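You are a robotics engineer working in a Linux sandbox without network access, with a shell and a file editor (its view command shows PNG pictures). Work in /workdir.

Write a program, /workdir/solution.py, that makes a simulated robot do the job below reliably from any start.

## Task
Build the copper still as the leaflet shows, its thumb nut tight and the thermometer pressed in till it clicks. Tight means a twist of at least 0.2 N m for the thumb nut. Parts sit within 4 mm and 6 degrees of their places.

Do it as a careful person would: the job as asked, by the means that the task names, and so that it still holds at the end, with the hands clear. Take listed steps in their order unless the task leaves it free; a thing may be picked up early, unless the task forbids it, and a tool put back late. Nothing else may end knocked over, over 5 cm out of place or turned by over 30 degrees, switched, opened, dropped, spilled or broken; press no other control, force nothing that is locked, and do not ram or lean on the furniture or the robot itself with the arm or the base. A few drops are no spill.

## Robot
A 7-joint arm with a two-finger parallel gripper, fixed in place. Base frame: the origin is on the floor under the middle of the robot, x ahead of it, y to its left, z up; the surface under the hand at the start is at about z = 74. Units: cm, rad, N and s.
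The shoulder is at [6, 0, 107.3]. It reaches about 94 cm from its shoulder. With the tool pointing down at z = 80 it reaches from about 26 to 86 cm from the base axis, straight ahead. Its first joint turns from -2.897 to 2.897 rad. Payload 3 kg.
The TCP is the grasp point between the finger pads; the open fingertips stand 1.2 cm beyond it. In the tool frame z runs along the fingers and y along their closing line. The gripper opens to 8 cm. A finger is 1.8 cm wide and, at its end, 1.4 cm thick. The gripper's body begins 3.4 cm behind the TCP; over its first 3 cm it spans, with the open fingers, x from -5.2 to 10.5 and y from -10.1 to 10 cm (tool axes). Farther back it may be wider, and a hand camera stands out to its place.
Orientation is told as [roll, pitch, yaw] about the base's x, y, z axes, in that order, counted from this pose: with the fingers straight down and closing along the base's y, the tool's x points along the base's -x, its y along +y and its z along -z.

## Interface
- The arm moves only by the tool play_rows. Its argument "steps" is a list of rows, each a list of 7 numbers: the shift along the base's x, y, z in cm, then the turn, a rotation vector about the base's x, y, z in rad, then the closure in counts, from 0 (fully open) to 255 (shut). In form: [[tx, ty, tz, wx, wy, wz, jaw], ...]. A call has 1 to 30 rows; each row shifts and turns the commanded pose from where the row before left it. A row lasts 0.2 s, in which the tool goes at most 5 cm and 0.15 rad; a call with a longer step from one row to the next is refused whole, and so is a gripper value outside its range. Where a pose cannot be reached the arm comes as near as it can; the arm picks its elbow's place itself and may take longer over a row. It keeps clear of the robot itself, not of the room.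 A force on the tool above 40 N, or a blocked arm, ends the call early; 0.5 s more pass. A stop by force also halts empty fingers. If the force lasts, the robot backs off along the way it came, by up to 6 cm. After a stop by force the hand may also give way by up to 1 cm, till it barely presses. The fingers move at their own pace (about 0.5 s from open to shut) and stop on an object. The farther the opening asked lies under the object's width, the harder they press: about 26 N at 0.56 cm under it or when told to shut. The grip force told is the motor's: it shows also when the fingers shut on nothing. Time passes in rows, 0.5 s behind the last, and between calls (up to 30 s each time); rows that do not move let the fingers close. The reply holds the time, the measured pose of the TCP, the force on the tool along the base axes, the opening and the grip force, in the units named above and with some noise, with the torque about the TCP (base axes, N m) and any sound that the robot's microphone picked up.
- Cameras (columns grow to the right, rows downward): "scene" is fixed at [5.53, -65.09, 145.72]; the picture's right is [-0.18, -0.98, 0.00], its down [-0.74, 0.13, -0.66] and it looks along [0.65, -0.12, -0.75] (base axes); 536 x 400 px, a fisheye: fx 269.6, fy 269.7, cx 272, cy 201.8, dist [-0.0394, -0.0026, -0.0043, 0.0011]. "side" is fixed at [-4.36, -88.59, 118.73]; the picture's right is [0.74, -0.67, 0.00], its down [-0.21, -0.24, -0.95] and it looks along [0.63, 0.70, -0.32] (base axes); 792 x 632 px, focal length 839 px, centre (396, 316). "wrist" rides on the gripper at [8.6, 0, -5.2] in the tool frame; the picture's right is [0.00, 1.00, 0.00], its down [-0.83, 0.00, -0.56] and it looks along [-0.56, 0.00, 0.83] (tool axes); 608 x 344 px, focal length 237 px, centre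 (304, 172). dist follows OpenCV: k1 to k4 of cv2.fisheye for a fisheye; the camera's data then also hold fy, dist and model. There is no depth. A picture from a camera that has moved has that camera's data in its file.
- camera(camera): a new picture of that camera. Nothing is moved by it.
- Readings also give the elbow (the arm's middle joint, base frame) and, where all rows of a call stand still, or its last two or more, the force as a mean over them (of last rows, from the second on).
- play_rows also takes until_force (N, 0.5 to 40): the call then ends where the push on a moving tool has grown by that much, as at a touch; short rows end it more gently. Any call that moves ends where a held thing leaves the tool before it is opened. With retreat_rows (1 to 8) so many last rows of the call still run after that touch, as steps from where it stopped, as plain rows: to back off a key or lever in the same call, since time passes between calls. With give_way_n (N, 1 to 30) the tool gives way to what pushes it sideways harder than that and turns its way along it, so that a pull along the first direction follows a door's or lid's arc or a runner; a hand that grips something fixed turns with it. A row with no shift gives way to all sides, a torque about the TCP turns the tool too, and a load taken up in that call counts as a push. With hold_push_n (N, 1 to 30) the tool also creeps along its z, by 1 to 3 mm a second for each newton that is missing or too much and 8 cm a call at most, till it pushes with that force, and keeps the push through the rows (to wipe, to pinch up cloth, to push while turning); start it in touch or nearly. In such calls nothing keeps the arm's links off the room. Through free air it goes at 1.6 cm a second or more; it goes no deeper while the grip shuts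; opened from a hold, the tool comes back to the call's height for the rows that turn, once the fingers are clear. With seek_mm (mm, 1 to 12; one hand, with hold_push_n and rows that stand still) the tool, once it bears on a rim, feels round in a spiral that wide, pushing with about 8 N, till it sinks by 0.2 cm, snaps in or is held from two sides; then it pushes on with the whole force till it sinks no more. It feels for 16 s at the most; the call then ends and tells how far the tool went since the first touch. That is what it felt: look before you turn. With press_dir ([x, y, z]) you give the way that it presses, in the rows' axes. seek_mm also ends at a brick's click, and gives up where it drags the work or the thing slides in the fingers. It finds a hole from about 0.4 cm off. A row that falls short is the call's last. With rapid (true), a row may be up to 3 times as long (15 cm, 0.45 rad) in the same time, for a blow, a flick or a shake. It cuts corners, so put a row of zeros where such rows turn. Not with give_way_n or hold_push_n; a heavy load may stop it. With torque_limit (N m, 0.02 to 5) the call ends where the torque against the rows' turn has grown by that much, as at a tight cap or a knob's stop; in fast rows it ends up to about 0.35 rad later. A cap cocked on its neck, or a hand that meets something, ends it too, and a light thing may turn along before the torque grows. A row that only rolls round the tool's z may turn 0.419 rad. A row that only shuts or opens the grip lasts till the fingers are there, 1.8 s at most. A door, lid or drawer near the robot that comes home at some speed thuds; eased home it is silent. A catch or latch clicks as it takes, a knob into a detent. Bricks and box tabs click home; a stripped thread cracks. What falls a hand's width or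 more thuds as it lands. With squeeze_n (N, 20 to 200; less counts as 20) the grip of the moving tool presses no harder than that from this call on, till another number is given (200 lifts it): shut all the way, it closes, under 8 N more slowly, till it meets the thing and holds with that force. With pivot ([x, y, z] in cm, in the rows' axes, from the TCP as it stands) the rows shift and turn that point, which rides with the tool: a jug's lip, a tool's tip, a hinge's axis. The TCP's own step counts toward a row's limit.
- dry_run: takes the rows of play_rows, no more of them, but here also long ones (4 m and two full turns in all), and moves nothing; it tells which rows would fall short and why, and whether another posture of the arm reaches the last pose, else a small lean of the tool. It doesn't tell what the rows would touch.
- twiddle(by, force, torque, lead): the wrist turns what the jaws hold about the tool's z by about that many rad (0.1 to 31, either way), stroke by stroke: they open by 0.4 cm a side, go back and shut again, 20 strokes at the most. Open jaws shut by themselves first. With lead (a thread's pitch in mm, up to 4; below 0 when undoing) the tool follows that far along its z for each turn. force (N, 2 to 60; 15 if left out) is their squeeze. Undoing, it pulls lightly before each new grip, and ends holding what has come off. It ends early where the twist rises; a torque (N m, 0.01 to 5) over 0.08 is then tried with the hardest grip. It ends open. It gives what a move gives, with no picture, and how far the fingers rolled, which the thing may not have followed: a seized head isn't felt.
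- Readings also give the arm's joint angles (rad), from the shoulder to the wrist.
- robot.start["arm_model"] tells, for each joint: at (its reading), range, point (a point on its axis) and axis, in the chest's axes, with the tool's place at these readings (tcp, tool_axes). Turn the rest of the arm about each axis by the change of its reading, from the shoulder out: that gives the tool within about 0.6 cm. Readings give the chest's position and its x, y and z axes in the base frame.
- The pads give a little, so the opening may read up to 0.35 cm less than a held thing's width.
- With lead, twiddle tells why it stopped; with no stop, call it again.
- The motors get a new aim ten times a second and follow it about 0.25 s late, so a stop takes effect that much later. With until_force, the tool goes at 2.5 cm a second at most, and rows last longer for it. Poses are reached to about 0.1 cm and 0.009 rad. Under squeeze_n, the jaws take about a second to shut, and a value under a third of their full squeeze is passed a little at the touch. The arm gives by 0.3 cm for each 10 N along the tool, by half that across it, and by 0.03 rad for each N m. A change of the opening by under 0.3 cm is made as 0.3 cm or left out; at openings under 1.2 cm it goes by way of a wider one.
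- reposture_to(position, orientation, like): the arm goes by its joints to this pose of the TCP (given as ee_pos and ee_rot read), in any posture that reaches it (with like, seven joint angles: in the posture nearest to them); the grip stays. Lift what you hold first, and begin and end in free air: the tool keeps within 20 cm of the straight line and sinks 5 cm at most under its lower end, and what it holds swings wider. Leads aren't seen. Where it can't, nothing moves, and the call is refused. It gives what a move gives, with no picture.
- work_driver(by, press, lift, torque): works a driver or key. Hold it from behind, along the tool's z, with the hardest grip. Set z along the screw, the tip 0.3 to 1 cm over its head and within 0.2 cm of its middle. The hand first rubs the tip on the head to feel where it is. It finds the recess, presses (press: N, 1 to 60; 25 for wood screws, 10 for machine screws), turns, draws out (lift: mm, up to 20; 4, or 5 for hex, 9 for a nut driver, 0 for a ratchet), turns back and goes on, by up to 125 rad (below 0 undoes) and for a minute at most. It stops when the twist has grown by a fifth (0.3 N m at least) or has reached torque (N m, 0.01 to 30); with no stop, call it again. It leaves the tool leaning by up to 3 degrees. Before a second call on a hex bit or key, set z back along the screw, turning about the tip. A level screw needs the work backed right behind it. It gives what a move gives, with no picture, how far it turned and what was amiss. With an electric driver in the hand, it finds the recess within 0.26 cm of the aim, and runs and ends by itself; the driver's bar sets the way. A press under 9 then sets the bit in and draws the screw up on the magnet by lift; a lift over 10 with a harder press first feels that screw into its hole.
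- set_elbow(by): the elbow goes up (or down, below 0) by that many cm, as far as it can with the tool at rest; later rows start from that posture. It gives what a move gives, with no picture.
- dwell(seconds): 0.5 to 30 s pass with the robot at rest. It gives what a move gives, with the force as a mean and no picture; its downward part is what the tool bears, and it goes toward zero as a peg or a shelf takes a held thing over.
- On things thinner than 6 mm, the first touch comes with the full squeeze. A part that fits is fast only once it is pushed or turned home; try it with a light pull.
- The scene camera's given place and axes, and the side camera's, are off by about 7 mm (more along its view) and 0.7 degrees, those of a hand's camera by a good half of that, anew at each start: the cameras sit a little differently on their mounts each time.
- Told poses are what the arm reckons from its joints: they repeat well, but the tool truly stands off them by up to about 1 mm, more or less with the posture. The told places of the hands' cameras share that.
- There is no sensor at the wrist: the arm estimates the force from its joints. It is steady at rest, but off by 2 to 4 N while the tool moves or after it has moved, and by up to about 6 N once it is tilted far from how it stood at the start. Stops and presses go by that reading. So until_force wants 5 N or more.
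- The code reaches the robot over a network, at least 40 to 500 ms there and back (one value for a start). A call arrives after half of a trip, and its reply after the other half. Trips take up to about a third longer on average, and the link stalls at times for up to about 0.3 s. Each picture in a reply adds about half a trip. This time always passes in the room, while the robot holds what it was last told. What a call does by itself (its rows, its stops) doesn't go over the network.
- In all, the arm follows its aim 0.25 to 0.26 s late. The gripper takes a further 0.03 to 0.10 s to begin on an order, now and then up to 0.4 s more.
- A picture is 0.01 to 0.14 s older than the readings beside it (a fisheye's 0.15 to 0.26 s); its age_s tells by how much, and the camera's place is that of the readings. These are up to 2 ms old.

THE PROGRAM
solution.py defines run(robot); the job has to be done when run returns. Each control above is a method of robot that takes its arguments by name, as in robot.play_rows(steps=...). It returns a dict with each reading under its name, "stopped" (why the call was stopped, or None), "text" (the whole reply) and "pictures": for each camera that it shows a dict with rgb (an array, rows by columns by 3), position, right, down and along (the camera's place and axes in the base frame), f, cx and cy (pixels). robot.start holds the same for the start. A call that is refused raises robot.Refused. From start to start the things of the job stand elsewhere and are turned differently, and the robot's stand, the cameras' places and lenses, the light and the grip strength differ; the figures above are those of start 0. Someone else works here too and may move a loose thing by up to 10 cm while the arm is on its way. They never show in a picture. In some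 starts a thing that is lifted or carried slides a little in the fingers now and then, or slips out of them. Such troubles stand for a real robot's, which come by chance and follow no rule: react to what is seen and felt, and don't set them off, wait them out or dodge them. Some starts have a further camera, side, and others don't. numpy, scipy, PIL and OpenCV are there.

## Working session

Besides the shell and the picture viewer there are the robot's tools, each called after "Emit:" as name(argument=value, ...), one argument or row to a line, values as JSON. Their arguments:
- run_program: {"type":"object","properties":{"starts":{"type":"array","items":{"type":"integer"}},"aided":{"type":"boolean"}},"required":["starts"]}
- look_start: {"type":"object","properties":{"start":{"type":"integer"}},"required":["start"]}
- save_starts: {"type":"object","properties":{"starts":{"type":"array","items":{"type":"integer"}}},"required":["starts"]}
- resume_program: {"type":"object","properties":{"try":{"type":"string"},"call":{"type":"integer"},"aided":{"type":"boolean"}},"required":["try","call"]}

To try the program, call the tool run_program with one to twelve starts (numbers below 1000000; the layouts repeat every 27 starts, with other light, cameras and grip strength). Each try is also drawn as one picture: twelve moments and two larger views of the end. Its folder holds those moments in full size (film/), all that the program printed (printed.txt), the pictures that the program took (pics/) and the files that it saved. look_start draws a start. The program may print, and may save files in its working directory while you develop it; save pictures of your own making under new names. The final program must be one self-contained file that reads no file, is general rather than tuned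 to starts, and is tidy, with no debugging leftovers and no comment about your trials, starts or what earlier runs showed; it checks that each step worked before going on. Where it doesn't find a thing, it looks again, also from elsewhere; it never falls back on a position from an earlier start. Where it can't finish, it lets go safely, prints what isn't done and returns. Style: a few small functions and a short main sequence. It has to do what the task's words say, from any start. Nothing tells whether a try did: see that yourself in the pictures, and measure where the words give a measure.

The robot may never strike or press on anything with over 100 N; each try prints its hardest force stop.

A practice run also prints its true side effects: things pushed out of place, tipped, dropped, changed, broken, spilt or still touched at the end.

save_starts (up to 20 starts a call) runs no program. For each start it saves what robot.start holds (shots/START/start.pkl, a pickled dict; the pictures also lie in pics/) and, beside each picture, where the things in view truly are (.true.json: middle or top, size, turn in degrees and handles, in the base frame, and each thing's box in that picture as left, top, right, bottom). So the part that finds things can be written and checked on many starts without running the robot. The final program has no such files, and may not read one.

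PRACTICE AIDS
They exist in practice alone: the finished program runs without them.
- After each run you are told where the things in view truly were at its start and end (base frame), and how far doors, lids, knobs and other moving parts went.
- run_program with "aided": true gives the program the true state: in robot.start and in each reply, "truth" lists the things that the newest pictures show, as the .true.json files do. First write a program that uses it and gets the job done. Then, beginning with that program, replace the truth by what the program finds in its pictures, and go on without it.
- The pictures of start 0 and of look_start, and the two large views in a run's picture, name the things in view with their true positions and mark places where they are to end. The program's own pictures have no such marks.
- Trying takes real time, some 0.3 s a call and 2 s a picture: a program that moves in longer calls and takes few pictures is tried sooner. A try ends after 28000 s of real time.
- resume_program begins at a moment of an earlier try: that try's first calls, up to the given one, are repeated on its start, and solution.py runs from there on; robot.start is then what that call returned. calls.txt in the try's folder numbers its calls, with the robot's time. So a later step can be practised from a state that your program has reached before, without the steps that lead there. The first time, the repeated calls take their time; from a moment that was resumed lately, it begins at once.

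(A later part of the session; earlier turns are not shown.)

```bash
cd /workdir && cat src/d_plan.py
```

```text
# ------------------------------------------------------------------ reach and room

SHOULDER = np.array([6.0, 0.0, 107.3])
DOWN = pose(turn=np.diag([-1.0, 1.0, -1.0]))
EYE = np.array([8.6, 0.0, -5.2])
UPPER_ARM, FOREARM, FULL_STRETCH = 32.66, 39.28, 71.1
ROOMY = 4.0
BODY = np.float32([[[-2.3, 0, -5], [2.3, 10.2, -3.4]], [[-3.1, 0, -10.7], [3.1, 10.2, -5]],
                   [[-5.2, 0, -9], [0, 4, -4.4]], [[6.8, 0, -8.7], [10.8, 1.6, -4.3]],
                   [[0, 0, -10.7], [7, 0.9, -6.5]], [[-8, 0, -15], [4.5, 8, -10.7]]])


def fingers(opening):
    """Boxes round one finger, in the tool's axes. Like BODY they stand for both sides of the hand."""
    return np.float32([[[-0.9, 0, -0.6], [0.9, 1.4, 1.2]], [[-1, 0, -2], [1, 2.1, -0.6]],
                       [[-1.1, 0, -3.4], [1.1, 2.8, -2]]]) + np.float32([0, opening / 2, 0])


def box_distance(boxes, points):
    x, y, z = points[..., 0], np.abs(points[..., 1]), points[..., 2]
    squares = [sum(np.square(value - np.clip(value, low, high)) for value, low, high in zip((x, y, z), *box))
               for box in boxes]
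    return np.sqrt(np.min(squares, 0))


def box_points(boxes, spacing=np.inf):
    """Points on the faces of the boxes, or just their corners."""
    points = []
    for low, high in boxes:
        block = grid(*(np.linspace(a, b, int((b - a) / spacing) + 2) for a, b in zip(low, high)))
        points.append(block[np.any(np.isclose(block, low) | np.isclose(block, high), 1)])
    return np.vstack([np.vstack(points) * [1, side, 1] for side in (1, -1)])


def angle_about(axis, a, b):
    return np.arctan2(np.sum(np.cross(a, b) * axis, -1), np.sum(a * b, -1))


class Posture:
    """How the arm stands, elbow up, for an array of tool poses."""

    def __init__(self, tools):
        ahead = tools[:, :3, 2]
        self.hub = tools[:, :3, 3] - 20.7 * ahead
        self.across = unit(np.cross(UP, self.hub - SHOULDER))
        for _ in range(4):
            out = unit(np.cross(ahead, self.across))
            self.wrist = self.hub - 8.8 * out
            span = self.wrist - SHOULDER
            self.stretch = length = np.linalg.norm(span, axis=1)
            bearing, rise = np.arctan2(span[:, 1], span[:, 0]), np.arcsin(span[:, 2] / length)
            upper, fore = (np.arccos(np.clip((a * a + length ** 2 - b * b) / (2 * a * length), -1, 1))
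                           for a, b in ((UPPER_ARM, FOREARM), (FOREARM, UPPER_ARM)))
            lift, dip = rise + upper, rise - fore - 0.212
            forward = np.cos(dip)[:, None] * heading(bearing) + np.sin(dip)[:, None] * UP
            side, hinge = heading(bearing + np.pi / 2), np.cross(forward, ahead)
            self.across = unit(hinge * np.sign(np.sum(hinge * side, 1))[:, None] + 0.15 * side)
        self.elbow = SHOULDER + UPPER_ARM * (np.cos(lift)[:, None] * heading(bearing) + np.sin(lift)[:, None] * UP)
        roll = angle_about(ahead, out, -tools[:, :3, 0])
        self.joints = np.stack([bearing, 1.315 - lift, 0 * lift, lift + 0.255 - dip,
                                angle_about(forward, side, self.across), angle_about(self.across, forward, ahead),
                                wrapped(roll + 0.785) - 0.785], 1)
        self.reachable = ((length < FULL_STRETCH) & (length > 24) & (self.joints[:, 5] > -0.45)
                          & (np.abs(self.joints[:, 6] + 0.785) < 2.6))

    def balls(self):
        """The middles of balls, 7 cm in radius, that enclose the arm behind the hand."""
        forearm = [self.wrist + share * (self.elbow - self.wrist) for share in (0.2, 0.4, 0.6)]
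        return np.stack([self.hub, self.wrist - 4.5 * self.across, self.wrist + 4.5 * self.across, *forearm], 1)


def inside_room(points, places):
    """The height of points over the table, or their distance from the wall where that is less."""
    behind = (points - places["base"][:3, 3]) @ places["base"][:3, 1] if "base" in places else -np.inf
    return np.minimum(points[..., 2] - TABLE, WALL - behind)


def gaps(tools, opening, places):
    """Free room by tool pose and by thing (table and wall last), for the fingers and for the rest of the arm."""
    result = np.full((len(tools), len(places) + 1, 2), ROOMY)
    turns, origins, balls = np.float32(tools[:, :3, :3]), np.float32(tools[:, None, :3, 3]), Posture(tools).balls()
    for mover, boxes in enumerate((fingers(opening), BODY)):
        result[:, -1, mover] = inside_room(carry_all(tools, box_points(boxes)), places).min(1, initial=ROOMY)
        for k, (name, place) in enumerate(places.items()):
            shape = KIT[name].shape
            middles = ((np.float32(carry(place, shape.middle)) - origins) @ turns)[:, 0]
            near = (box_distance(boxes, middles) < shape.radius + ROOMY) & (result[:, :, mover].min(1) > 0)
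            if near.any():
                cloud = np.float32(carry(place, shape.cloud))
                cloud = cloud[cKDTree(origins[near, 0]).query(cloud)[0] < (10, 22)[mover]]
                result[near, k, mover] = box_distance(boxes, (cloud - origins[near]) @ turns[near]).min(1, initial=ROOMY)
    arm = [KIT[name].shape.distance(carry(inverse(place), balls)) for name, place in places.items()]
    result[..., 1] = np.minimum(result[..., 1], np.stack([*arm, inside_room(balls, places)], 1).min(2) - 7)
    return result


def burden(tools, opening, places, cost=0.0, limit=np.inf):
    """Adds to a cost what it takes to work at each tool pose, coming from behind and leaving upward.
    It is infinite where that cannot be done, or not under the limit."""
    posture, lean = Posture(tools), np.pi - tilt_of(tools)
    cost = cost + 4 * lean ** 2 + 0.1 * posture.joints[:, 6] ** 2 + posture.joints[:, 4] ** 2
    cost = np.where(posture.reachable, cost + np.exp(posture.stretch - FULL_STRETCH), np.inf)
    for up, back, things in [(0, 0, {})] + [(*step, places) for step in ((0, 0), (0, 4), (4, 0), (0, 8), (9, 0))]:
        alive = cost < limit
        if alive.any():
            room = gaps(pose(up * UP) @ tools[alive] @ pose(-back * UP), opening, things)
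            crowding = 2 * np.exp(-room[..., 0] / 0.4) + 4 * np.exp(-room[..., 1] / 0.8) - 0.027
            cost[alive] += np.where((room < [0.03, 0.3]).any((1, 2)), np.inf, bool(things) * crowding.sum(1))
    return np.where(cost < limit, cost, np.inf)


def without(places, *names):
    return {name: place for name, place in places.items() if name not in names}


# ------------------------------------------------------------------ ways through the air

def polar(tool):
    """A tool pose as bearing, radius and height about the shoulder, spin against the bearing, and lean."""
    x, y = tool[:2, 3] - SHOULDER[:2]
    level = (tool @ DOWN)[:3, :3]
    bearing, yaw = np.arctan2(y, x), 2 * np.arctan2(*Rotation.from_matrix(level).as_quat()[2:])
    lean = rotvec(rot(-yaw * UP) @ level)
    return np.array([bearing, np.hypot(x, y), tool[2, 3], wrapped(yaw - bearing - 0.785) + 0.785, *lean[:2]])


def from_polar(rows):
    bearing, radius, height, spin, roll, pitch = np.transpose(rows)[..., None]
    positions = SHOULDER * [1, 1, 0] + radius * heading(bearing[:, 0]) + height * UP
    return poses(positions, (bearing + spin) * UP) @ poses(0, np.c_[roll, pitch, 0 * roll]) @ DOWN


def rough_room(tools, points, places):
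    """For each tool pose, to about a cm, how far the arm and the points that ride with it are from all things."""
    cloud = np.vstack([[[0, 0, 0]], *(carry(place, KIT[name].shape.cloud) for name, place in places.items())])
    cloud = cloud[min(1, len(places)):]
    low, high = cloud.min(0) - 11, cloud.max(0) + 11
    empty = np.ones(np.int32(high - low) + 2, bool)
    empty[tuple(np.int32(cloud - low + 0.5).T)] = False
    field = ndimage.distance_transform_edt(empty)

    def room(spots):
        cells = np.int32(np.clip(spots, np.float32(low), np.float32(high)) - np.float32(low - 0.5))
        return np.minimum(field[cells[..., 0], cells[..., 1], cells[..., 2]], inside_room(spots, places) + 1.5).min(1)

    return np.minimum(room(carry_all(tools, points)), room(Posture(tools).balls()) - 6.5)


def route(start, goal, opening, places, load=None):
    """The best chain of tool poses from start to goal, or None. A load (points in the tool's axes) is carried low and
    round things; an empty hand goes high. Straight above both ends the way is taken to be free."""
    a, b = polar(start), polar(goal)
    change = np.abs(b - a)
    count = int(max(np.hypot(change[0] * max(a[1], b[1]), change[1]) / 3,
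                    np.hypot(change[0] + change[3], np.linalg.norm(change[4:])) / 0.16)) + 2
    cells = grid(np.arange(count), np.arange(-6, 5), np.arange(int((TABLE - a[2]) / 2.5), int((128 - a[2]) / 2.5)))
    rows = a + cells[:, :1] / (count - 1) * (b - a)
    rows[:, 1], rows[:, 2] = rows[:, 1] + 3 * cells[:, 1], a[2] + 2.5 * cells[:, 2]
    tools = from_polar(rows)
    hand = box_points([*fingers(opening), *BODY], 1.8)
    room = rough_room(tools, hand if load is None else np.vstack([hand, load]), places)
    ends = [(cells[:, 0] == k) & (cells[:, 1] == 0) & (rows[:, 2] > z - 0.01) & (rows[:, 2] < z + 10.1)
            for k, z in ((0, a[2]), (count - 1, b[2]))]
    if load is None:
        pace = 1 + 12 * np.exp((TABLE - rows[:, 2]) / 8)
    else:
        pace = 1 + 0.25 * np.abs(carry_all(tools, load[::5])[..., 2].min(1) - TABLE - 2)
    pace += 3 * np.exp(2 - room.clip(1)) + 50 * ~Posture(tools).reachable
    pairs = cKDTree(cells).query_pairs(1.8, output_type="ndarray")
    pairs = pairs[((room > 1.7) | ends[0] | ends[1])[pairs].all(1)]
    corners = carry_all(tools, [[0, 0, 3], EYE, [0, 10, -5], [0, -10, -5]])
    length = np.linalg.norm(corners[pairs[:, 0]] - corners[pairs[:, 1]], axis=-1).max(1) + 0.1
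    squeeze = np.maximum(length + 1.5 - room[pairs].sum(1), 0) * ~(ends[0][pairs].all(1) | ends[1][pairs].all(1))
    graph = coo_matrix((length * pace[pairs].mean(1) + 20 * squeeze ** 2, pairs.T), (len(cells),) * 2)
    before = csgraph.dijkstra(graph, False, ends[1].argmax(), True)[1]
    chain = [ends[0].argmax()]
    while before[chain[-1]] >= 0:
        chain.append(before[chain[-1]])
    return [*tools[chain[1:]], goal] if len(chain) > 1 else None


def viewpoints(point, distance, count, places):
    """Tool poses from which the camera sees a point, from sides far apart."""
    leans, spins = span(0.6, 0.3), np.arange(0, 6.2, np.pi / 4)
    angles = grid(leans, leans, spins)
    tools = poses(point, angles * [1, 1, 0]) @ poses(0, angles * UP) @ DOWN @ pose(-distance * UP)
    eyes, cost, chosen = carry_all(tools, [EYE])[:, 0], burden(tools, 8, places), []
    for name, place in places.items():
        shape, back = KIT[name].shape, inverse(place)
        if shape.distance(carry(back, point)) > 0.3:
            cost += 8 * shape.hides(carry(back, eyes), carry(back, point))
    while len(chosen) < count and np.isfinite(cost).any():
        chosen.append(cost.argmin())
        cost += 8 * np.exp(-np.sum((unit(eyes - point) - unit(eyes[chosen[-1]] - point)) ** 2, 1) / 0.25)
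    return sorted(tools[chosen], key=lambda tool: polar(tool)[3])


# ------------------------------------------------------------------ choice of grasps

@dataclass
class Grasp:
    """A tool pose in a part's axes, with the part's width there."""
    cost: float
    tool: np.ndarray
    width: float

    @property
    def opening(self):
        return min(8.0, self.width + 1.2)

    def fits(self, shape):
        """Whether the open hand gets there past the part itself, and both pads then bear on it."""
        cloud = carry(inverse(self.tool), shape.cloud)
        pads = carry(self.tool, grid([-0.6, 0, 0.6], np.array([-1, 1]) * (self.width / 2 - 0.2), [-0.3, 0.3, 0.85]))
        return (shape.distance(pads).reshape(3, 2, 3).min((0, 2)).max() < 0.03 and box_distance(BODY, cloud).min() > 0.5
                and all(box_distance(fingers(self.opening), cloud + back * UP).min() > 0.15 for back in (0, 1.5, 3)))


@cache
def grasps(name):
    """The ways to hold a part, the cheapest first."""
    part, found = KIT[name], []
    for x, y, z, width, turn, cost in part.grips:
        pitches = np.radians(span(176 if part.round else 56, 8))
        flips = [0] if part.round and not y else [0, np.pi]
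        manners = [(0, shallow) for shallow in (0, 0.5, 1)]
        if name == "neck" and z == 4.4:
            manners = [(roll, 0) for roll in np.radians(span(40, 8))] + [(1.64, 0.6), (-1.64, 0.6)]
        for pitch, flip, (roll, shallow) in product(pitches, flips, manners):
            higher, lean = 0.9 * abs(np.sin(pitch)) + 1.2 * (np.cos(pitch) - 1), np.hypot(pitch, roll)
            tool = pose((x, y, z), (turn + flip) * UP) @ pose(turn=(roll, 0, 0)) @ pose(higher * UP, (0, pitch, 0))
            found.append(Grasp(cost + 3 * lean ** 2 + lean + 2 * shallow, tool @ pose(shallow * UP) @ DOWN, width))
    return sorted((grasp for grasp in found if grasp.fits(part.shape)), key=lambda grasp: grasp.cost)


def spun(name, place):
    """The poses that are all the same to a part. Of a round part's, one has its y level."""
    level = np.arctan2(place[2, 1], place[2, 0]) * (tilt_of(place) > 0.1)
    spins = level + np.radians(np.arange(0, 360, 15)) if KIT[name].round else np.zeros(1)
    return place @ poses(0, spins[:, None] * UP)


@dataclass
class Goal:
    """Poses at any of which a part may be put, with a cost for each, and how deep it goes in there."""
    frames: np.ndarray
    costs: np.ndarray
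    depth: float = 0.0


def plan(name, goal, places):
    """The cheapest way to take a part to a goal: its cost, the grasp and the part's pose to apply it to."""
    best, starts, others = (np.inf, None, None), spun(name, places[name]), without(places, name)
    for grasp in grasps(name):
        if grasp.cost + goal.costs.min() >= best[0]:
            break
        there = burden(starts @ grasp.tool, grasp.opening, others, grasp.cost, best[0] - goal.costs.min())
        if np.isfinite(there).any():
            both = burden(goal.frames @ grasp.tool, grasp.opening, others, there.min() + goal.costs, best[0])
            if both.min() < best[0]:
                best = (both.min(), grasp, starts[there.argmin()])
    return best


def seat_of(name, places):
    """Where a part belongs. Round parts take the base's turn; the neck spans the head and the coil."""
    part, yaw = KIT[name], yaw_of(places["base"])
    if name == "neck" and "coil" in places:
        head, coil = places["head"][:3, 3], places["coil"][:3, 3]
        return pose([*(head + coil)[:2] / 2, head[2] + part.seat[2]], np.arctan2(*(coil - head)[1::-1]) * UP)
    return pose(carry(places[part.on], part.seat), yaw * UP)


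def seating(name, places):
    frames = spun(name, seat_of(name, places))
    return Goal(frames, np.zeros(len(frames)), KIT[name].depth)


def free_spots(name, places, area):
    """A few spots within an area of the table that are far from all things, handy, and near the part."""
    spots = grid(*(np.arange(low, high, 2.0) for low, high in zip(area.min_bound, area.max_bound)))
    spots = spots[area.find_simplex(spots) >= 0]
    clouds = [carry(place, KIT[other].shape.cloud)[:, :2] for other, place in without(places, name).items()]
    room = cKDTree(np.vstack(clouds)).query(spots)[0] - KIT[name].shape.radius
    cost = (6 * np.exp(-room / 4) + ((np.linalg.norm(spots - SHOULDER[:2], axis=1) - 48) / 12) ** 2
            + 0.03 * np.linalg.norm(spots - places[name][:2, 3], axis=1))
    for _ in range(3):
        best = cost.argmin()
        yield np.array([*spots[best], TABLE]), cost[best] + 100 * (room[best] < 0.5)
        cost[np.linalg.norm(spots - spots[best], axis=1) < 8] = np.inf


def parking(name, places, area):
    """Ways to set a part down for a better grasp: as upright as can be, and else with its top away from the robot."""
    part, frames, costs = KIT[name], [], []
    ways = resting(name, np.radians(SET_DOWN.get(name, [0, 12, 24, 36, 60, 90, 105])), 12)
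    if part.round:
        ways = np.concatenate([ways @ pose(turn=turn * UP) for turn in (np.pi / 2, -np.pi / 2)])
    askew = np.abs(wrapped(yaw_of(ways) - yaw_of(places["base"]))) * (tilt_of(ways) < 0.1) * (not part.round)
    for spot, cost in free_spots(name, places, area):
        frames.append(pose(spot) @ ways)
        costs.append(cost + askew + tilt_of(ways) * (15 - 3 * ways[:, :2, 2] @ unit(spot - SHOULDER)[:2]))
    if name == "jacket" and "board" in places:
        frames.append(spun(name, places["board"] @ pose(ON_BOARD[name])))
        costs.append(np.zeros(len(frames[-1])))
    return Goal(np.concatenate(frames), np.concatenate(costs), part.depth * (name == "jacket"))


def way_on(name, places, area):
    """The next goal for a part: its seat, else a spot where it can be taken anew; None if it is hemmed in."""
    seat = seating(name, places)
    if plan(name, seat, places)[1]:
        return seat
    spot = parking(name, places, area)
    if plan(name, seat, {**places, name: seat.frames[0]})[1] and plan(name, spot, places)[1]:
        return spot
    return None


def handy(name, places):
    """Whether a part can be taken without much ado."""
    starts, others = spun(name, places[name]), without(places, name)
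    return any(burden(starts @ grasp.tool, grasp.opening, others, grasp.cost, 13).min() < 13 for grasp in grasps(name))


def next_move(name, places, area):
    """Which part to move where, so as to get on with this one: one that it would wall off, the part
    itself, or a neighbour that is in its way."""
    later = [other for other in STEPS[STEPS.index(name) + 1:] if other in places]
    built = without(places, name, *later)
    for other in later:
        now = {**built, other: places[other]}
        if not handy(other, {**now, name: seat_of(name, places)}) and handy(other, now):
            if plan(other, parking(other, places, area), places)[1]:
                return other, parking(other, places, area)
    goal = way_on(name, places, area)
    if goal:
        return name, goal
    ends = np.array([places[name][:3, 3], seat_of(name, places)[:3, 3]])
    for other in sorted(later, key=lambda other: np.linalg.norm(places[other][:3, 3] - ends, axis=1).min()):
        if way_on(name, without(places, other), area) and plan(other, parking(other, places, area), places)[1]:
            return other, parking(other, places, area)
    return None, None
```

```bash
cd /workdir && cat src/e_arm.py src/f_bench.py
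```

```text
# ------------------------------------------------------------------ the arm

class Trouble(Exception):
    """A step went wrong; it may be tried again after a new look."""


class Arm:
    def __init__(self, robot):
        self.robot, self.jaw, self.heard = robot, 0, ""
        self.note(robot.start)

    def note(self, reply):
        self.reply, self.width = reply, reply["gripper_width"]
        self.tool = pose(reply["ee_pos"], Rotation.from_euler("xyz", reply["ee_rot"]).as_matrix()) @ DOWN
        self.heard += str(reply.get("heard") or "")
        return reply

    def play(self, steps, **options):
        """Plays shifts and turns; False if something stopped them."""
        for first in range(0, len(steps), 30):
            rows = [[*map(float, step), self.jaw] for step in steps[first:first + 30]]
            if self.note(self.robot.play_rows(steps=rows, **options))["stopped"]:
                return False
        return True

    def follow(self, path, stride=3.5, swing=0.14, **options):
        """Goes through the tool poses in rows of at most a stride (cm) and a swing (rad)."""
        steps = []
        for a, b in zip([self.tool, *path], path):
            step = np.r_[b[:3, 3] - a[:3, 3], rotvec(b[:3, :3] @ a[:3, :3].T)]
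            count = int(max(np.linalg.norm(step[:3]) / stride, np.linalg.norm(step[3:]) / swing)) + 1
            steps += [step / count] * count
        return self.play(steps, **options)

    def move(self, goal, stride=3.5, **options):
        return self.follow([goal], stride, **options)

    def rise(self, height):
        return self.move(shifted(self.tool, height * UP), 1.5)

    def settle(self, goal):
        """Goes to a pose near by and takes out what is left of the error."""
        for _ in range(3):
            if apart(goal, self.tool) > 0.05:
                self.move(goal, 1.0, swing=0.05)

    def open(self, opening):
        self.jaw = int(np.clip(round(255 * (1 - opening / 8)), 0, 255))
        self.play([np.zeros(6)])

    def repose(self, goal):
        """Rises clear of everything and goes by the joints to a pose up there, into the posture with the elbow up."""
        over = polar(self.tool)
        over[1:3] = np.clip(over[1], 35, 66), goal[2, 3]
        self.follow([shifted(self.tool, max(92 - self.tool[2, 3], 0) * UP), from_polar([over])[0]], 4.5)
        turn = Rotation.from_matrix((goal @ DOWN)[:3, :3]).as_euler("xyz")
        self.note(self.robot.reposture_to(position=goal[:3, 3].tolist(), orientation=turn.tolist(),
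                                          like=Posture(goal[None]).joints[0].tolist()))


# ------------------------------------------------------------------ keeping track of things

@dataclass
class Load:
    """A held part: its pose in the tool's axes, and what corrects the camera's reading of that pose."""
    name: str
    pose: np.ndarray
    width: float
    correction: np.ndarray


class Bench:
    """The arm with its camera, and what is known of where things are."""

    def __init__(self, robot):
        self.arm, self.optics, self.area, self.load = Arm(robot), None, None, None
        self.places, self.lost, self.secured = {}, {}, set()

    def look(self):
        self.arm.play([np.zeros(6)])
        picture = self.arm.robot.camera(camera="wrist")["pictures"]["wrist"]
        self.optics = self.optics or Optics(np.percentile(picture["rgb"], 70, (0, 1)), np.zeros(6))
        return View(picture, self.arm.tool, self.arm.width, self.optics)

    def look_from(self, tools):
        views = []
        for tool in tools:
            self.travel(tool, exact=False)
            views.append(self.look())
        return views

    def straighten(self):
        bearing, radius = polar(self.arm.tool)[:2]
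        self.arm.repose(from_polar([[bearing, np.clip(radius, 40, 60), 116, 0, 0, 0]])[0])

    def travel(self, goal, exact=True):
        arm, load = self.arm, self.load
        if apart(goal, arm.tool) > 1.5:
            if not load and abs(arm.reply["joint angles"][2]) > 0.7:
                self.straighten()
            points = carry(load.pose, KIT[load.name].shape.cloud[::3]) if load else None
            path = route(arm.tool, goal, arm.width, self.places, points)
            if path is None:
                raise Trouble("there is no free way")
            if not arm.follow(path, 3.2 if load else 4.6):
                raise Trouble(arm.reply["stopped"])
        if exact:
            arm.settle(goal)
            if apart(goal, arm.tool) > 0.4:
                raise Trouble("the arm does not get there")

    def lose(self, name, near=None):
        place = self.places.pop(name, None)
        self.lost[name] = place if near is None else near
        self.secured.discard(name)

    def record(self, name, place):
        """Notes a part's pose; on its seat a part is level and at the height of the seat."""
        self.places[name] = place
        self.lost.pop(name, None)
        if seated(name, self.places):
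            seat, middle = seat_of(name, self.places), KIT[name].shape.middle
            level = pose(turn=yaw_of(seat if KIT[name].round else place) * UP)
            self.places[name] = shifted(level, [*(carry(place, middle) - carry(level, middle))[:2], seat[2, 3]])

    def review(self, views):
        """Strikes off the things that these pictures show to have left their places."""
        for name, place in without(self.places, "leaflet").items():
            shape = KIT[name].shape
            near = [view for view in views if np.linalg.norm(carry(place, shape.middle) - view.camera[:3, 3]) < 42]
            strength, length = support(name, place, near, without(self.places, name))
            if length > 3 * shape.radius + 4 and strength < 0.3:
                self.lose(name)


def seated(name, places):
    part = KIT[name]
    if name not in places or part.on not in places:
        return False
    error = inverse(seat_of(name, places)) @ places[name]
    x, y, z = carry(error, part.shape.middle) - part.shape.middle
    turn = tilt_of(error) if part.round else np.linalg.norm(rotvec(error[:3, :3]))
    height, lean = SEAT_PLAY.get(name, (0.35, 0.09))
    return np.hypot(x, y) < 0.5 and -0.5 < z < height and turn < lean


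def find_base(bench):
    """Looks round from above until the still's base shows."""
    bearing = polar(bench.arm.tool)[0]
    for radius, turn in product((40, 55), (0, -0.6, -1.2, 0.6, 1.2)):
        bench.arm.repose(from_polar([[np.clip(bearing + turn, -2.7, 2.7), radius, 112, 0, 0, 0.15]])[0])
        view = bench.look()
        frames = candidates("base", resting("base", [0]), [view], {}, view.tool[:3, 3], 55, 1.0)
        strength, place = best_fit("base", frames, [view], {}, np.diag([1, 1, .5, 0, 0, .05]))
        if strength > 0.7:
            return pose([*place[:2, 3], TABLE], yaw_of(place) * UP)
    raise Trouble("the base of the still was not found")


def survey(bench, aside=0.0):
    """Pictures of the whole table."""
    middle = wrapped(yaw_of(bench.places["base"]) + np.pi / 2) + aside
    rows = [(middle + turn, 34, 111, 0, 0, 0.2) for turn in (-0.66, 0, 0.66)]
    return bench.look_from(from_polar(rows + [(middle + turn, 58, 111, 0, 0, 0.1) for turn in (0.55, 0, -0.55)]))


def calibrate(bench, views):
    """Fits the base's pose and the camera's true seat together, to pictures of the base from all sides."""
    base = bench.places["base"]
    bearing, radius = polar(base @ DOWN)[:2]
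    rows = [(bearing, radius, 93, spin, 0, 0) for spin in (-1.5, -0.1, 1.3, 2.8)]
    rows += [(bearing, radius - 10, 93, 0, 0, -0.3), (bearing, radius + 8, 95, 0, 0, 0.45)]
    views = views + bench.look_from(from_polar(rows))
    bench.places["base"] = fit("base", base, views, {}, LEVEL, np.geomspace(2.5, 0.15, 24), MOUNT)
    if support("base", bench.places["base"], views, {})[0] < 0.6:
        raise Trouble("the pictures of the base do not agree")


def search(name, views, places, centre, reach, tilts):
    """Support and pose of the best match for a thing, on the table round a centre, on the board or on its seat."""
    ways = resting(name, np.radians(tilts))
    if name == "leaflet":
        ways = ways[np.abs(wrapped(yaw_of(ways) - yaw_of(places["base"]))) < 0.5]
    frames = [candidates(name, ways, views, places, centre, reach, 1.0 if KIT[name].shape.radius > 10 else 0.5)]
    if name in ON_BOARD and "board" in places:
        frames.append([places["board"] @ pose(ON_BOARD[name])])
    if KIT[name].on in places:
        frames.append(round_seat(name, seat_of(name, places)))
    return best_fit(name, np.concatenate(frames), views, places)


def round_seat(name, seat):
    """Poses in which a part may stand on its seat, home or not."""
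    heights, leans = np.arange(0, KIT[name].depth + 0.5, 0.3) / 0.5, span(3, 1.5)
    return nearby(name, seat, FREE, span(0.3, 0.3), span(0.3, 0.3), heights, leans, leans, [0])


def take_stock(bench):
    bench.places["base"] = find_base(bench)
    views = survey(bench)
    calibrate(bench, views)
    centre = carry(bench.places["base"], [0, 5, 0])
    for name in sorted(without(KIT, "base"), key=lambda name: -len(KIT[name].shape.cloud)):
        strength, place = search(name, views, bench.places, centre, 62, [60 * (name == "leaflet")])
        bench.lost[name] = None
        if strength > 0.5:
            bench.record(name, place)
    bench.area = Delaunay([place[:2, 3] for place in bench.places.values()])


def look_closely(bench, name, place, views, count):
    """Support and pose of a part, after more pictures from near by of where it seems to be."""
    shape, others = KIT[name].shape, without(bench.places, name)
    top = carry(place, shape.middle) + 0.6 * (carry(place, shape.cloud)[:, 2].max() - carry(place, shape.middle)[2]) * UP
    views = views + bench.look_from(viewpoints(top, 9 + shape.radius, count, {**others, name: place}))
    frames = [nearby(name, place, FREE, *[span(0.6, 0.3)] * 3, *[span(1.5, 1.5)] * 3)]
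    if KIT[name].on in others:
        frames.append(round_seat(name, seat_of(name, others)))
    return (*best_fit(name, np.concatenate(frames), views, others), views)


def locate(bench, name):
    """Looks for a lost thing: round where it was last, then all over the table, and closely where it seems to be."""
    last = bench.lost[name]
    tilts = range(0, 181 if KIT[name].round else 360, 15) if KIT[name].on else [60 * (name == "leaflet")]
    for aside in ([None] if last is not None else []) + [0.15, -0.2]:
        if aside is None:
            centre, reach = last[:3, 3] * [1, 1, 0] + (TABLE + 3) * UP, 24
            views = bench.look_from(viewpoints(centre, 24, 3, bench.places))
        else:
            centre, reach, views = carry(bench.places["base"], [0, 5, 0]), 62, survey(bench, aside)
        bench.review(views)
        strength, place = search(name, views, bench.places, centre, reach, tilts)
        if strength > 0.3:
            bench.places[name] = place
            strength, place, _ = look_closely(bench, name, place, [], 3)
            del bench.places[name]
            if strength > 0.5:
                return bench.record(name, place)
    raise Trouble(f"the {name} was not found")
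```

```bash
cd /workdir && cat src/g_job.py dev/trace.py dev/mk.py
```

```text
# ------------------------------------------------------------------ handling

def line_up(bench, name, goal):
    """Brings the open hand before a part and makes sure of the part's pose; gives the grasp and the tool's pose."""
    for looks in range(4):
        _, grasp, start = plan(name, goal, bench.places)
        if grasp is None:
            raise Trouble(f"the {name} cannot be reached")
        before = start @ grasp.tool @ pose(-6 * UP)
        there = looks == 3 or looks and apart(before, bench.arm.tool) < 1.5
        bench.arm.open(grasp.opening)
        bench.travel(before)
        if there:
            return grasp, start @ grasp.tool
        view = bench.look()
        strength, place = refine(name, bench.places[name], [view], without(bench.places, name))
        if strength < 0.45:
            bench.lose(name)
        else:
            bench.places[name] = place
        bench.review([view])
        if name not in bench.places:
            raise Trouble(f"the {name} is not where it was")


def take(bench, name, goal):
    """Grasps a part and lifts it."""
    arm = bench.arm
    grasp, tool = line_up(bench, name, goal)
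    arm.move(tool, 0.5, until_force=9)
    if apart(tool, arm.tool) > 0.5:
        bench.lose(name)
        raise Trouble(f"the hand met something on its way to the {name}")
    arm.settle(tool)
    arm.open(0)
    bench.lose(name)
    if abs(arm.width - grasp.width) > 0.45:
        raise Trouble(f"the grip on the {name} is {arm.width} cm wide")
    held = shifted(inverse(grasp.tool), carry(inverse(arm.tool), tool[:3, 3]) * [1, 0, 1])
    strength, seen = in_hand(name, held, bench.look(), bench.places)
    agreed = strength < 0.5 or apart(seen, held) < 0.9
    bench.load = Load(name, held if agreed else seen, arm.width, inverse(seen) @ held if agreed else np.eye(4))
    del bench.lost[name]
    if not arm.rise(3):
        raise Trouble(arm.reply["stopped"])


def has_slid(bench):
    """Looks at the held part and notes how it now sits between the fingers."""
    load, view = bench.load, bench.look()
    if bench.arm.width < load.width - 0.6:
        raise Trouble(f"the {load.name} slipped out")
    strength, seen = in_hand(load.name, load.pose @ inverse(load.correction), view, bench.places)
    slid = strength > 0.4 and apart(seen @ load.correction, load.pose, 4) > 0.18
    if slid:
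        load.pose = seen @ load.correction
    return slid


def hover(bench, goal):
    """Carries the held part to just above a goal; gives the tool's pose for the part to be there."""
    load = bench.load
    for _ in range(4):
        tools = goal.frames @ inverse(load.pose)
        nearness = [0.05 * min(apart(tool, bench.arm.tool), 20) for tool in tools]
        cost = burden(tools, load.width + 0.9, bench.places, goal.costs + nearness)
        if np.isinf(cost).all():
            raise Trouble(f"the {load.name} cannot be put there as it is held")
        bench.travel(shifted(tools[cost.argmin()], (goal.depth + 2) * UP))
        if not has_slid(bench):
            break
    return goal.frames[cost.argmin()] @ inverse(load.pose)


def set_in(bench, goal):
    """Lowers the held part till it bears. Where it stops too high, it is tried a little to each side."""
    arm, name = bench.arm, bench.load.name
    for offset in FEELING if goal.depth else FEELING[:1]:
        tool = shifted(hover(bench, goal), offset)
        arm.settle(shifted(tool, (goal.depth + 0.7) * UP))
        arm.heard = ""
        arm.move(shifted(tool, -0.6 * UP), 0.15, until_force=12 if name == "thermometer" and goal.depth else 6)
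        if arm.width < bench.load.width - 0.6:
            raise Trouble(f"the {name} slipped out")
        if arm.tool[2, 3] - tool[2, 3] < KIT[name].proud or not goal.depth:
            return
        arm.move(shifted(tool, (goal.depth + 2) * UP), 1.0)
    raise Trouble(f"the {name} does not go in")


def let_go(bench):
    """Opens the hand, backs off, and looks at how the part stands."""
    arm, name = bench.arm, bench.load.name
    bench.places[name], bench.load = arm.tool @ bench.load.pose, None
    arm.open(arm.width + 1)
    arm.move(arm.tool @ pose(-8 * UP), 1.5)
    inspect(bench, name)


def inspect(bench, name):
    strength, place, views = look_closely(bench, name, bench.places[name], [bench.look()], 2)
    if strength > 0.45:
        bench.record(name, place)
    else:
        bench.lose(name)
    bench.review(views)


def press(arm):
    """Pushes down in small steps until a click is heard; whether it was."""
    for _ in range(30):
        if "snap" in arm.heard or arm.reply["contact_force"][2] > 34 or not arm.play([[0, 0, -0.1, 0, 0, 0]]):
            break
    return "snap" in arm.heard


def transfer(bench, name, goal):
    take(bench, name, goal)
    set_in(bench, goal)
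    if name == "thermometer" and goal.depth and press(bench.arm):
        bench.secured.add(name)
    let_go(bench)


def press_thermometer(bench):
    """Presses the thermometer home with the shut fingertips."""
    arm = bench.arm
    tools = spun("thermometer", bench.places["thermometer"]) @ pose(4.2 * UP) @ DOWN
    tool = tools[burden(tools, 0, without(bench.places, "thermometer")).argmin()]
    arm.open(0)
    bench.travel(shifted(tool, 3 * UP))
    arm.heard = ""
    arm.move(shifted(tool, -0.5 * UP), 0.15, until_force=6)
    press(arm)
    height = arm.tool[2, 3] - tool[2, 3]
    arm.rise(8)
    arm.open(4)
    if "snap" in arm.heard or height < 0.2:
        bench.secured.add("thermometer")
    inspect(bench, "thermometer")


def wrist_arc(tool, places):
    """Where to begin a clockwise stroke about this upright tool pose, and how far it can go."""
    turns = np.arange(-3.1, 3.2, 0.1)
    tools = from_polar([[*polar(tool)[:3], 0.785 - turn, 0, 0] for turn in turns])
    cost = burden(tools, 4.2, places)
    for steps in range(22, 3, -1):
        worst = np.lib.stride_tricks.sliding_window_view(cost, steps + 1).max(1)
        if worst.min() < 5 + (22 - steps):
            return tools[worst.argmin()], 0.1 * steps
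    raise Trouble("there is no room to turn the nut")


def tighten_nut(bench):
    """Runs the nut down its stud, stroke by stroke, until the twist is reached."""
    arm, seat = bench.arm, seat_of("nut", bench.places)
    start, arc = wrist_arc(seat @ pose(1.7 * UP) @ DOWN, without(bench.places, "nut"))
    arm.open(4)
    bench.travel(shifted(start, 5 * UP))
    if not arm.move(shifted(start, 0.55 * UP), 0.5, until_force=9):
        raise Trouble("the hand met something on its way to the nut")
    for _ in range(int(90 / arc)):
        arm.move(shifted(start, max(arm.tool[2, 3] - start[2, 3], -0.1) * UP), swing=0.14)
        reply = arm.note(arm.robot.twiddle(by=arc, force=60, torque=NUT_TWIST, lead=1.0))
        arm.jaw = round(255 * (1 - 4 / 8))
        if reply["stopped"]:
            break
    arm.open(4)
    arm.rise(8)
    inspect(bench, "nut")
    if "torque asked" not in str(reply["stopped"]):
        raise Trouble("the nut did not come tight")
    bench.secured.add("nut")
    inspect(bench, "bracket")


def recover(bench):
    """After trouble: sets down what is still held, and gets the hand clear."""
    arm, load = bench.arm, bench.load
    if load and arm.width > load.width - 0.6:
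        try:
            arm.rise(2)
            set_in(bench, parking(load.name, {**bench.places, load.name: arm.tool @ load.pose}, bench.area))
            return let_go(bench)
        except Trouble:
            if bench.load and arm.width > load.width - 0.6:
                arm.move(shifted(arm.tool, (TABLE - arm.tool[2, 3]) * UP), 0.4, until_force=6)
    if bench.load:
        bench.lose(load.name, arm.tool @ load.pose)
    bench.load = None
    arm.open(min(8, max(arm.width + 1, 3)))
    arm.move(arm.tool @ pose(-4 * UP), 1.5)
    arm.rise(5)


# ------------------------------------------------------------------ the job

SECURING = {"nut": tighten_nut, "thermometer": press_thermometer}


def undone(bench):
    return [name for name in STEPS
            if not seated(name, bench.places) or name in SECURING and name not in bench.secured]


def advance(bench, name):
    """Does the next thing that is needed for a step of the leaflet."""
    if seated(name, bench.places):
        return SECURING[name](bench)
    mover, goal = next_move(name, bench.places, bench.area)
    if mover is None:
        raise Trouble(f"the {name} cannot be reached")
    transfer(bench, mover, goal)


def build(bench):
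    tries = Counter()
    while undone(bench):
        missing = [name for name in bench.lost if tries["find", name] < 3 or name == undone(bench)[0]]
        task = ("find", missing[0]) if missing else ("fit", undone(bench)[0])
        tries[task] += 1
        if tries[task] > 10:
            return
        try:
            (locate if missing else advance)(bench, task[1])
        except (Trouble, bench.arm.robot.Refused) as trouble:
            print(f"While trying to {task[0]} the {task[1]}: {trouble}")
            recover(bench)


def run(robot):
    bench = Bench(robot)
    try:
        take_stock(bench)
        build(bench)
        bench.straighten()
    except (Trouble, robot.Refused) as trouble:
        print("Giving up:", trouble)
    left = undone(bench)
    print("Not done: " + ", ".join(left) if left else "The still is built.")

# ---------------- development tracing
import pickle as _pickle, time as _time, traceback as _tb
np.set_printoptions(precision=2,suppress=True,linewidth=220)
_LOG=[];_TR={};_B=[None];_CALLS=[0];_F=open('trace.txt','w')
def say(*a): print('%4d %4.0fs %3.0fc'%(_CALLS[0],_B[0].arm.reply['clock'],_time.process_time()),*a,file=_F,flush=True)
class _Spy:
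    def __init__(s,robot): s._r=robot; s.start=robot.start; s.Refused=robot.Refused
    def __getattr__(s,name):
        f=getattr(s._r,name)
        def call(**kw):
            if SABOTAGE: kw=SABOTAGE(s,name,kw)
            r=f(**kw); _CALLS[0]+=1
            if name=='camera':
                _TR.clear();_TR.update({NAMES.get(t['name'],t['name']):t for t in r.get('truth') or []})
            elif (r.get('stopped') and 'until_force' not in kw) or r.get('heard'): say('  [',name,str(r.get('stopped'))[:70],r.get('heard'),r['ee_pos'],']')
            return r
        return call
SABOTAGE=None
def _err(n,F):
    t=_TR.get(n)
    if t is None or F is None: return ''
    return 'err %s tilt %.0f/%s'%(carry(F,KIT[n].shape.middle)-t['centre'],np.degrees(tilt_of(F)),t['tilt'])+('' if KIT[n].round else ' yaw %.0f/%s'%(np.degrees(yaw_of(F)),t['yaw']))
def _wrap(name,after,owner=None):
    f=getattr(owner,name) if owner else globals()[name]
    def g(*a,**k):
        r=f(*a,**k); after(r,*a,**k); return r
    if owner: setattr(owner,name,g)
    else: globals()[name]=g
def _look(v,b):
    import sys
    fr=sys._getframe(2);names=[]
    while fr and len(names)<5: names.append(fr.f_code.co_name);fr=fr.f_back
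    _LOG.append(dict(call=_CALLS[0],by=[n for n in names if n not in('g','look_from')][:2],told=v.told,tool=v.tool,w=v.opening,f=v.focal,c=v.centre,truth=dict(_TR),places=dict(b.places),load=b.load and (b.load.name,b.load.pose),mount=b.optics.mount,white=b.optics.white))
def _init(r,b,robot): _B[0]=b
_wrap('__init__',_init,Bench);_wrap('look',_look,Bench)
_wrap('find_base',lambda r,b:say('base',r[:3,3],_err('base',r)))
_wrap('calibrate',lambda r,b,v:say('cal',b.optics.mount*[1,1,1,100,100,100],_err('base',b.places['base'])))
_wrap('search',lambda r,n,*a:say('search',n,'%.2f'%r[0],r[1] is not None and r[1][:3,3],r[1] is not None and '%.0f'%np.degrees(tilt_of(r[1]))))
_wrap('look_closely',lambda r,b,n,*a:say('close',n,'%.2f'%r[0],len(r[2]),r[1] is not None and (r[1][:3,3],round(np.degrees(tilt_of(r[1])))),_err(n,r[1]),KIT[n].on in b.places and r[1] is not None and 'seat %s'%(r[1][:3,3]-seat_of(n,b.places)[:3,3])))
_wrap('refine',lambda r,n,p,*a:say('refine',n,'%.2f'%r[0],r[1] is not None and r[1][:3,3]-p[:3,3],_err(n,r[1])))
_wrap('in_hand',lambda r,n,l,v,o:say('hand',n,'%.2f'%r[0],r[1][:3,3]-l[:3,3],'%.1f'%np.degrees(np.linalg.norm(rotvec(r[1][:3,:3]@l[:3,:3].T))),_err(n,v.tool@r[1]),'w',v.opening))
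_wrap('has_slid',lambda r,b:say('  slid',r,_err(b.load.name,b.arm.tool@b.load.pose)))
_wrap('next_move',lambda r,n,*a:say('MOVE',n,'->',r[0],r[1] and ('seat' if r[1].costs.max()==0 else 'park')))
_wrap('line_up',lambda r,b,n,g:say('grasp',n,r[0].tool[:3,3],'lean %.0f'%np.degrees(np.arccos(-r[0].tool[2,2])),polar(r[1]),'dq',np.array(b.arm.reply['joint angles'])-Posture(b.arm.tool[None]).joints[0]))
_wrap('lose',lambda r,b,n,near=None:__import__('sys')._getframe(2).f_code.co_name!='take' and say('LOSE',n,__import__('sys')._getframe(2).f_code.co_name),Bench)
_wrap('recover',lambda r,b:say('recovered'))
_wrap('straighten',lambda r,b:say('straighten'),Bench)
_wrap('wrist_arc',lambda r,*a:say('arc',polar(r[0])[3],r[1]))
_wrap('press',lambda r,arm:say('press',r,arm.reply['contact_force'],arm.tool[2,3]))
_H=[None]
_wrap('hover',lambda r,*a:_H.__setitem__(0,r))
def _mv(r,arm,goal,stride=3.5,**k):
    if stride==0.15 and _H[0] is not None: say('  down',not r,arm.tool[:3,3]-_H[0][:3,3],arm.reply['contact_force'])
_wrap('move',_mv,Arm)
_tinit=Trouble.__init__
def _ti(s,*a): _tinit(s,*a); say('TROUBLE',*[str(x)[:110] for x in a])
Trouble.__init__=_ti
_run=run
def run(robot):
    try: _run(_Spy(robot))
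    except Exception: say(_tb.format_exc()); print(_tb.format_exc()[-600:])
    finally:
        say('END',undone(_B[0]));_pickle.dump(_LOG,open('log.pkl','wb'))
import sys,glob
def mk(extra=()):
    files=sorted(glob.glob('/workdir/src/*.py'))+[f'/workdir/dev/{e}.py' for e in extra]
    open('/workdir/solution.py','w').write(''.join(open(f).read() for f in files))
if __name__=='__main__': mk(sys.argv[1:])
```

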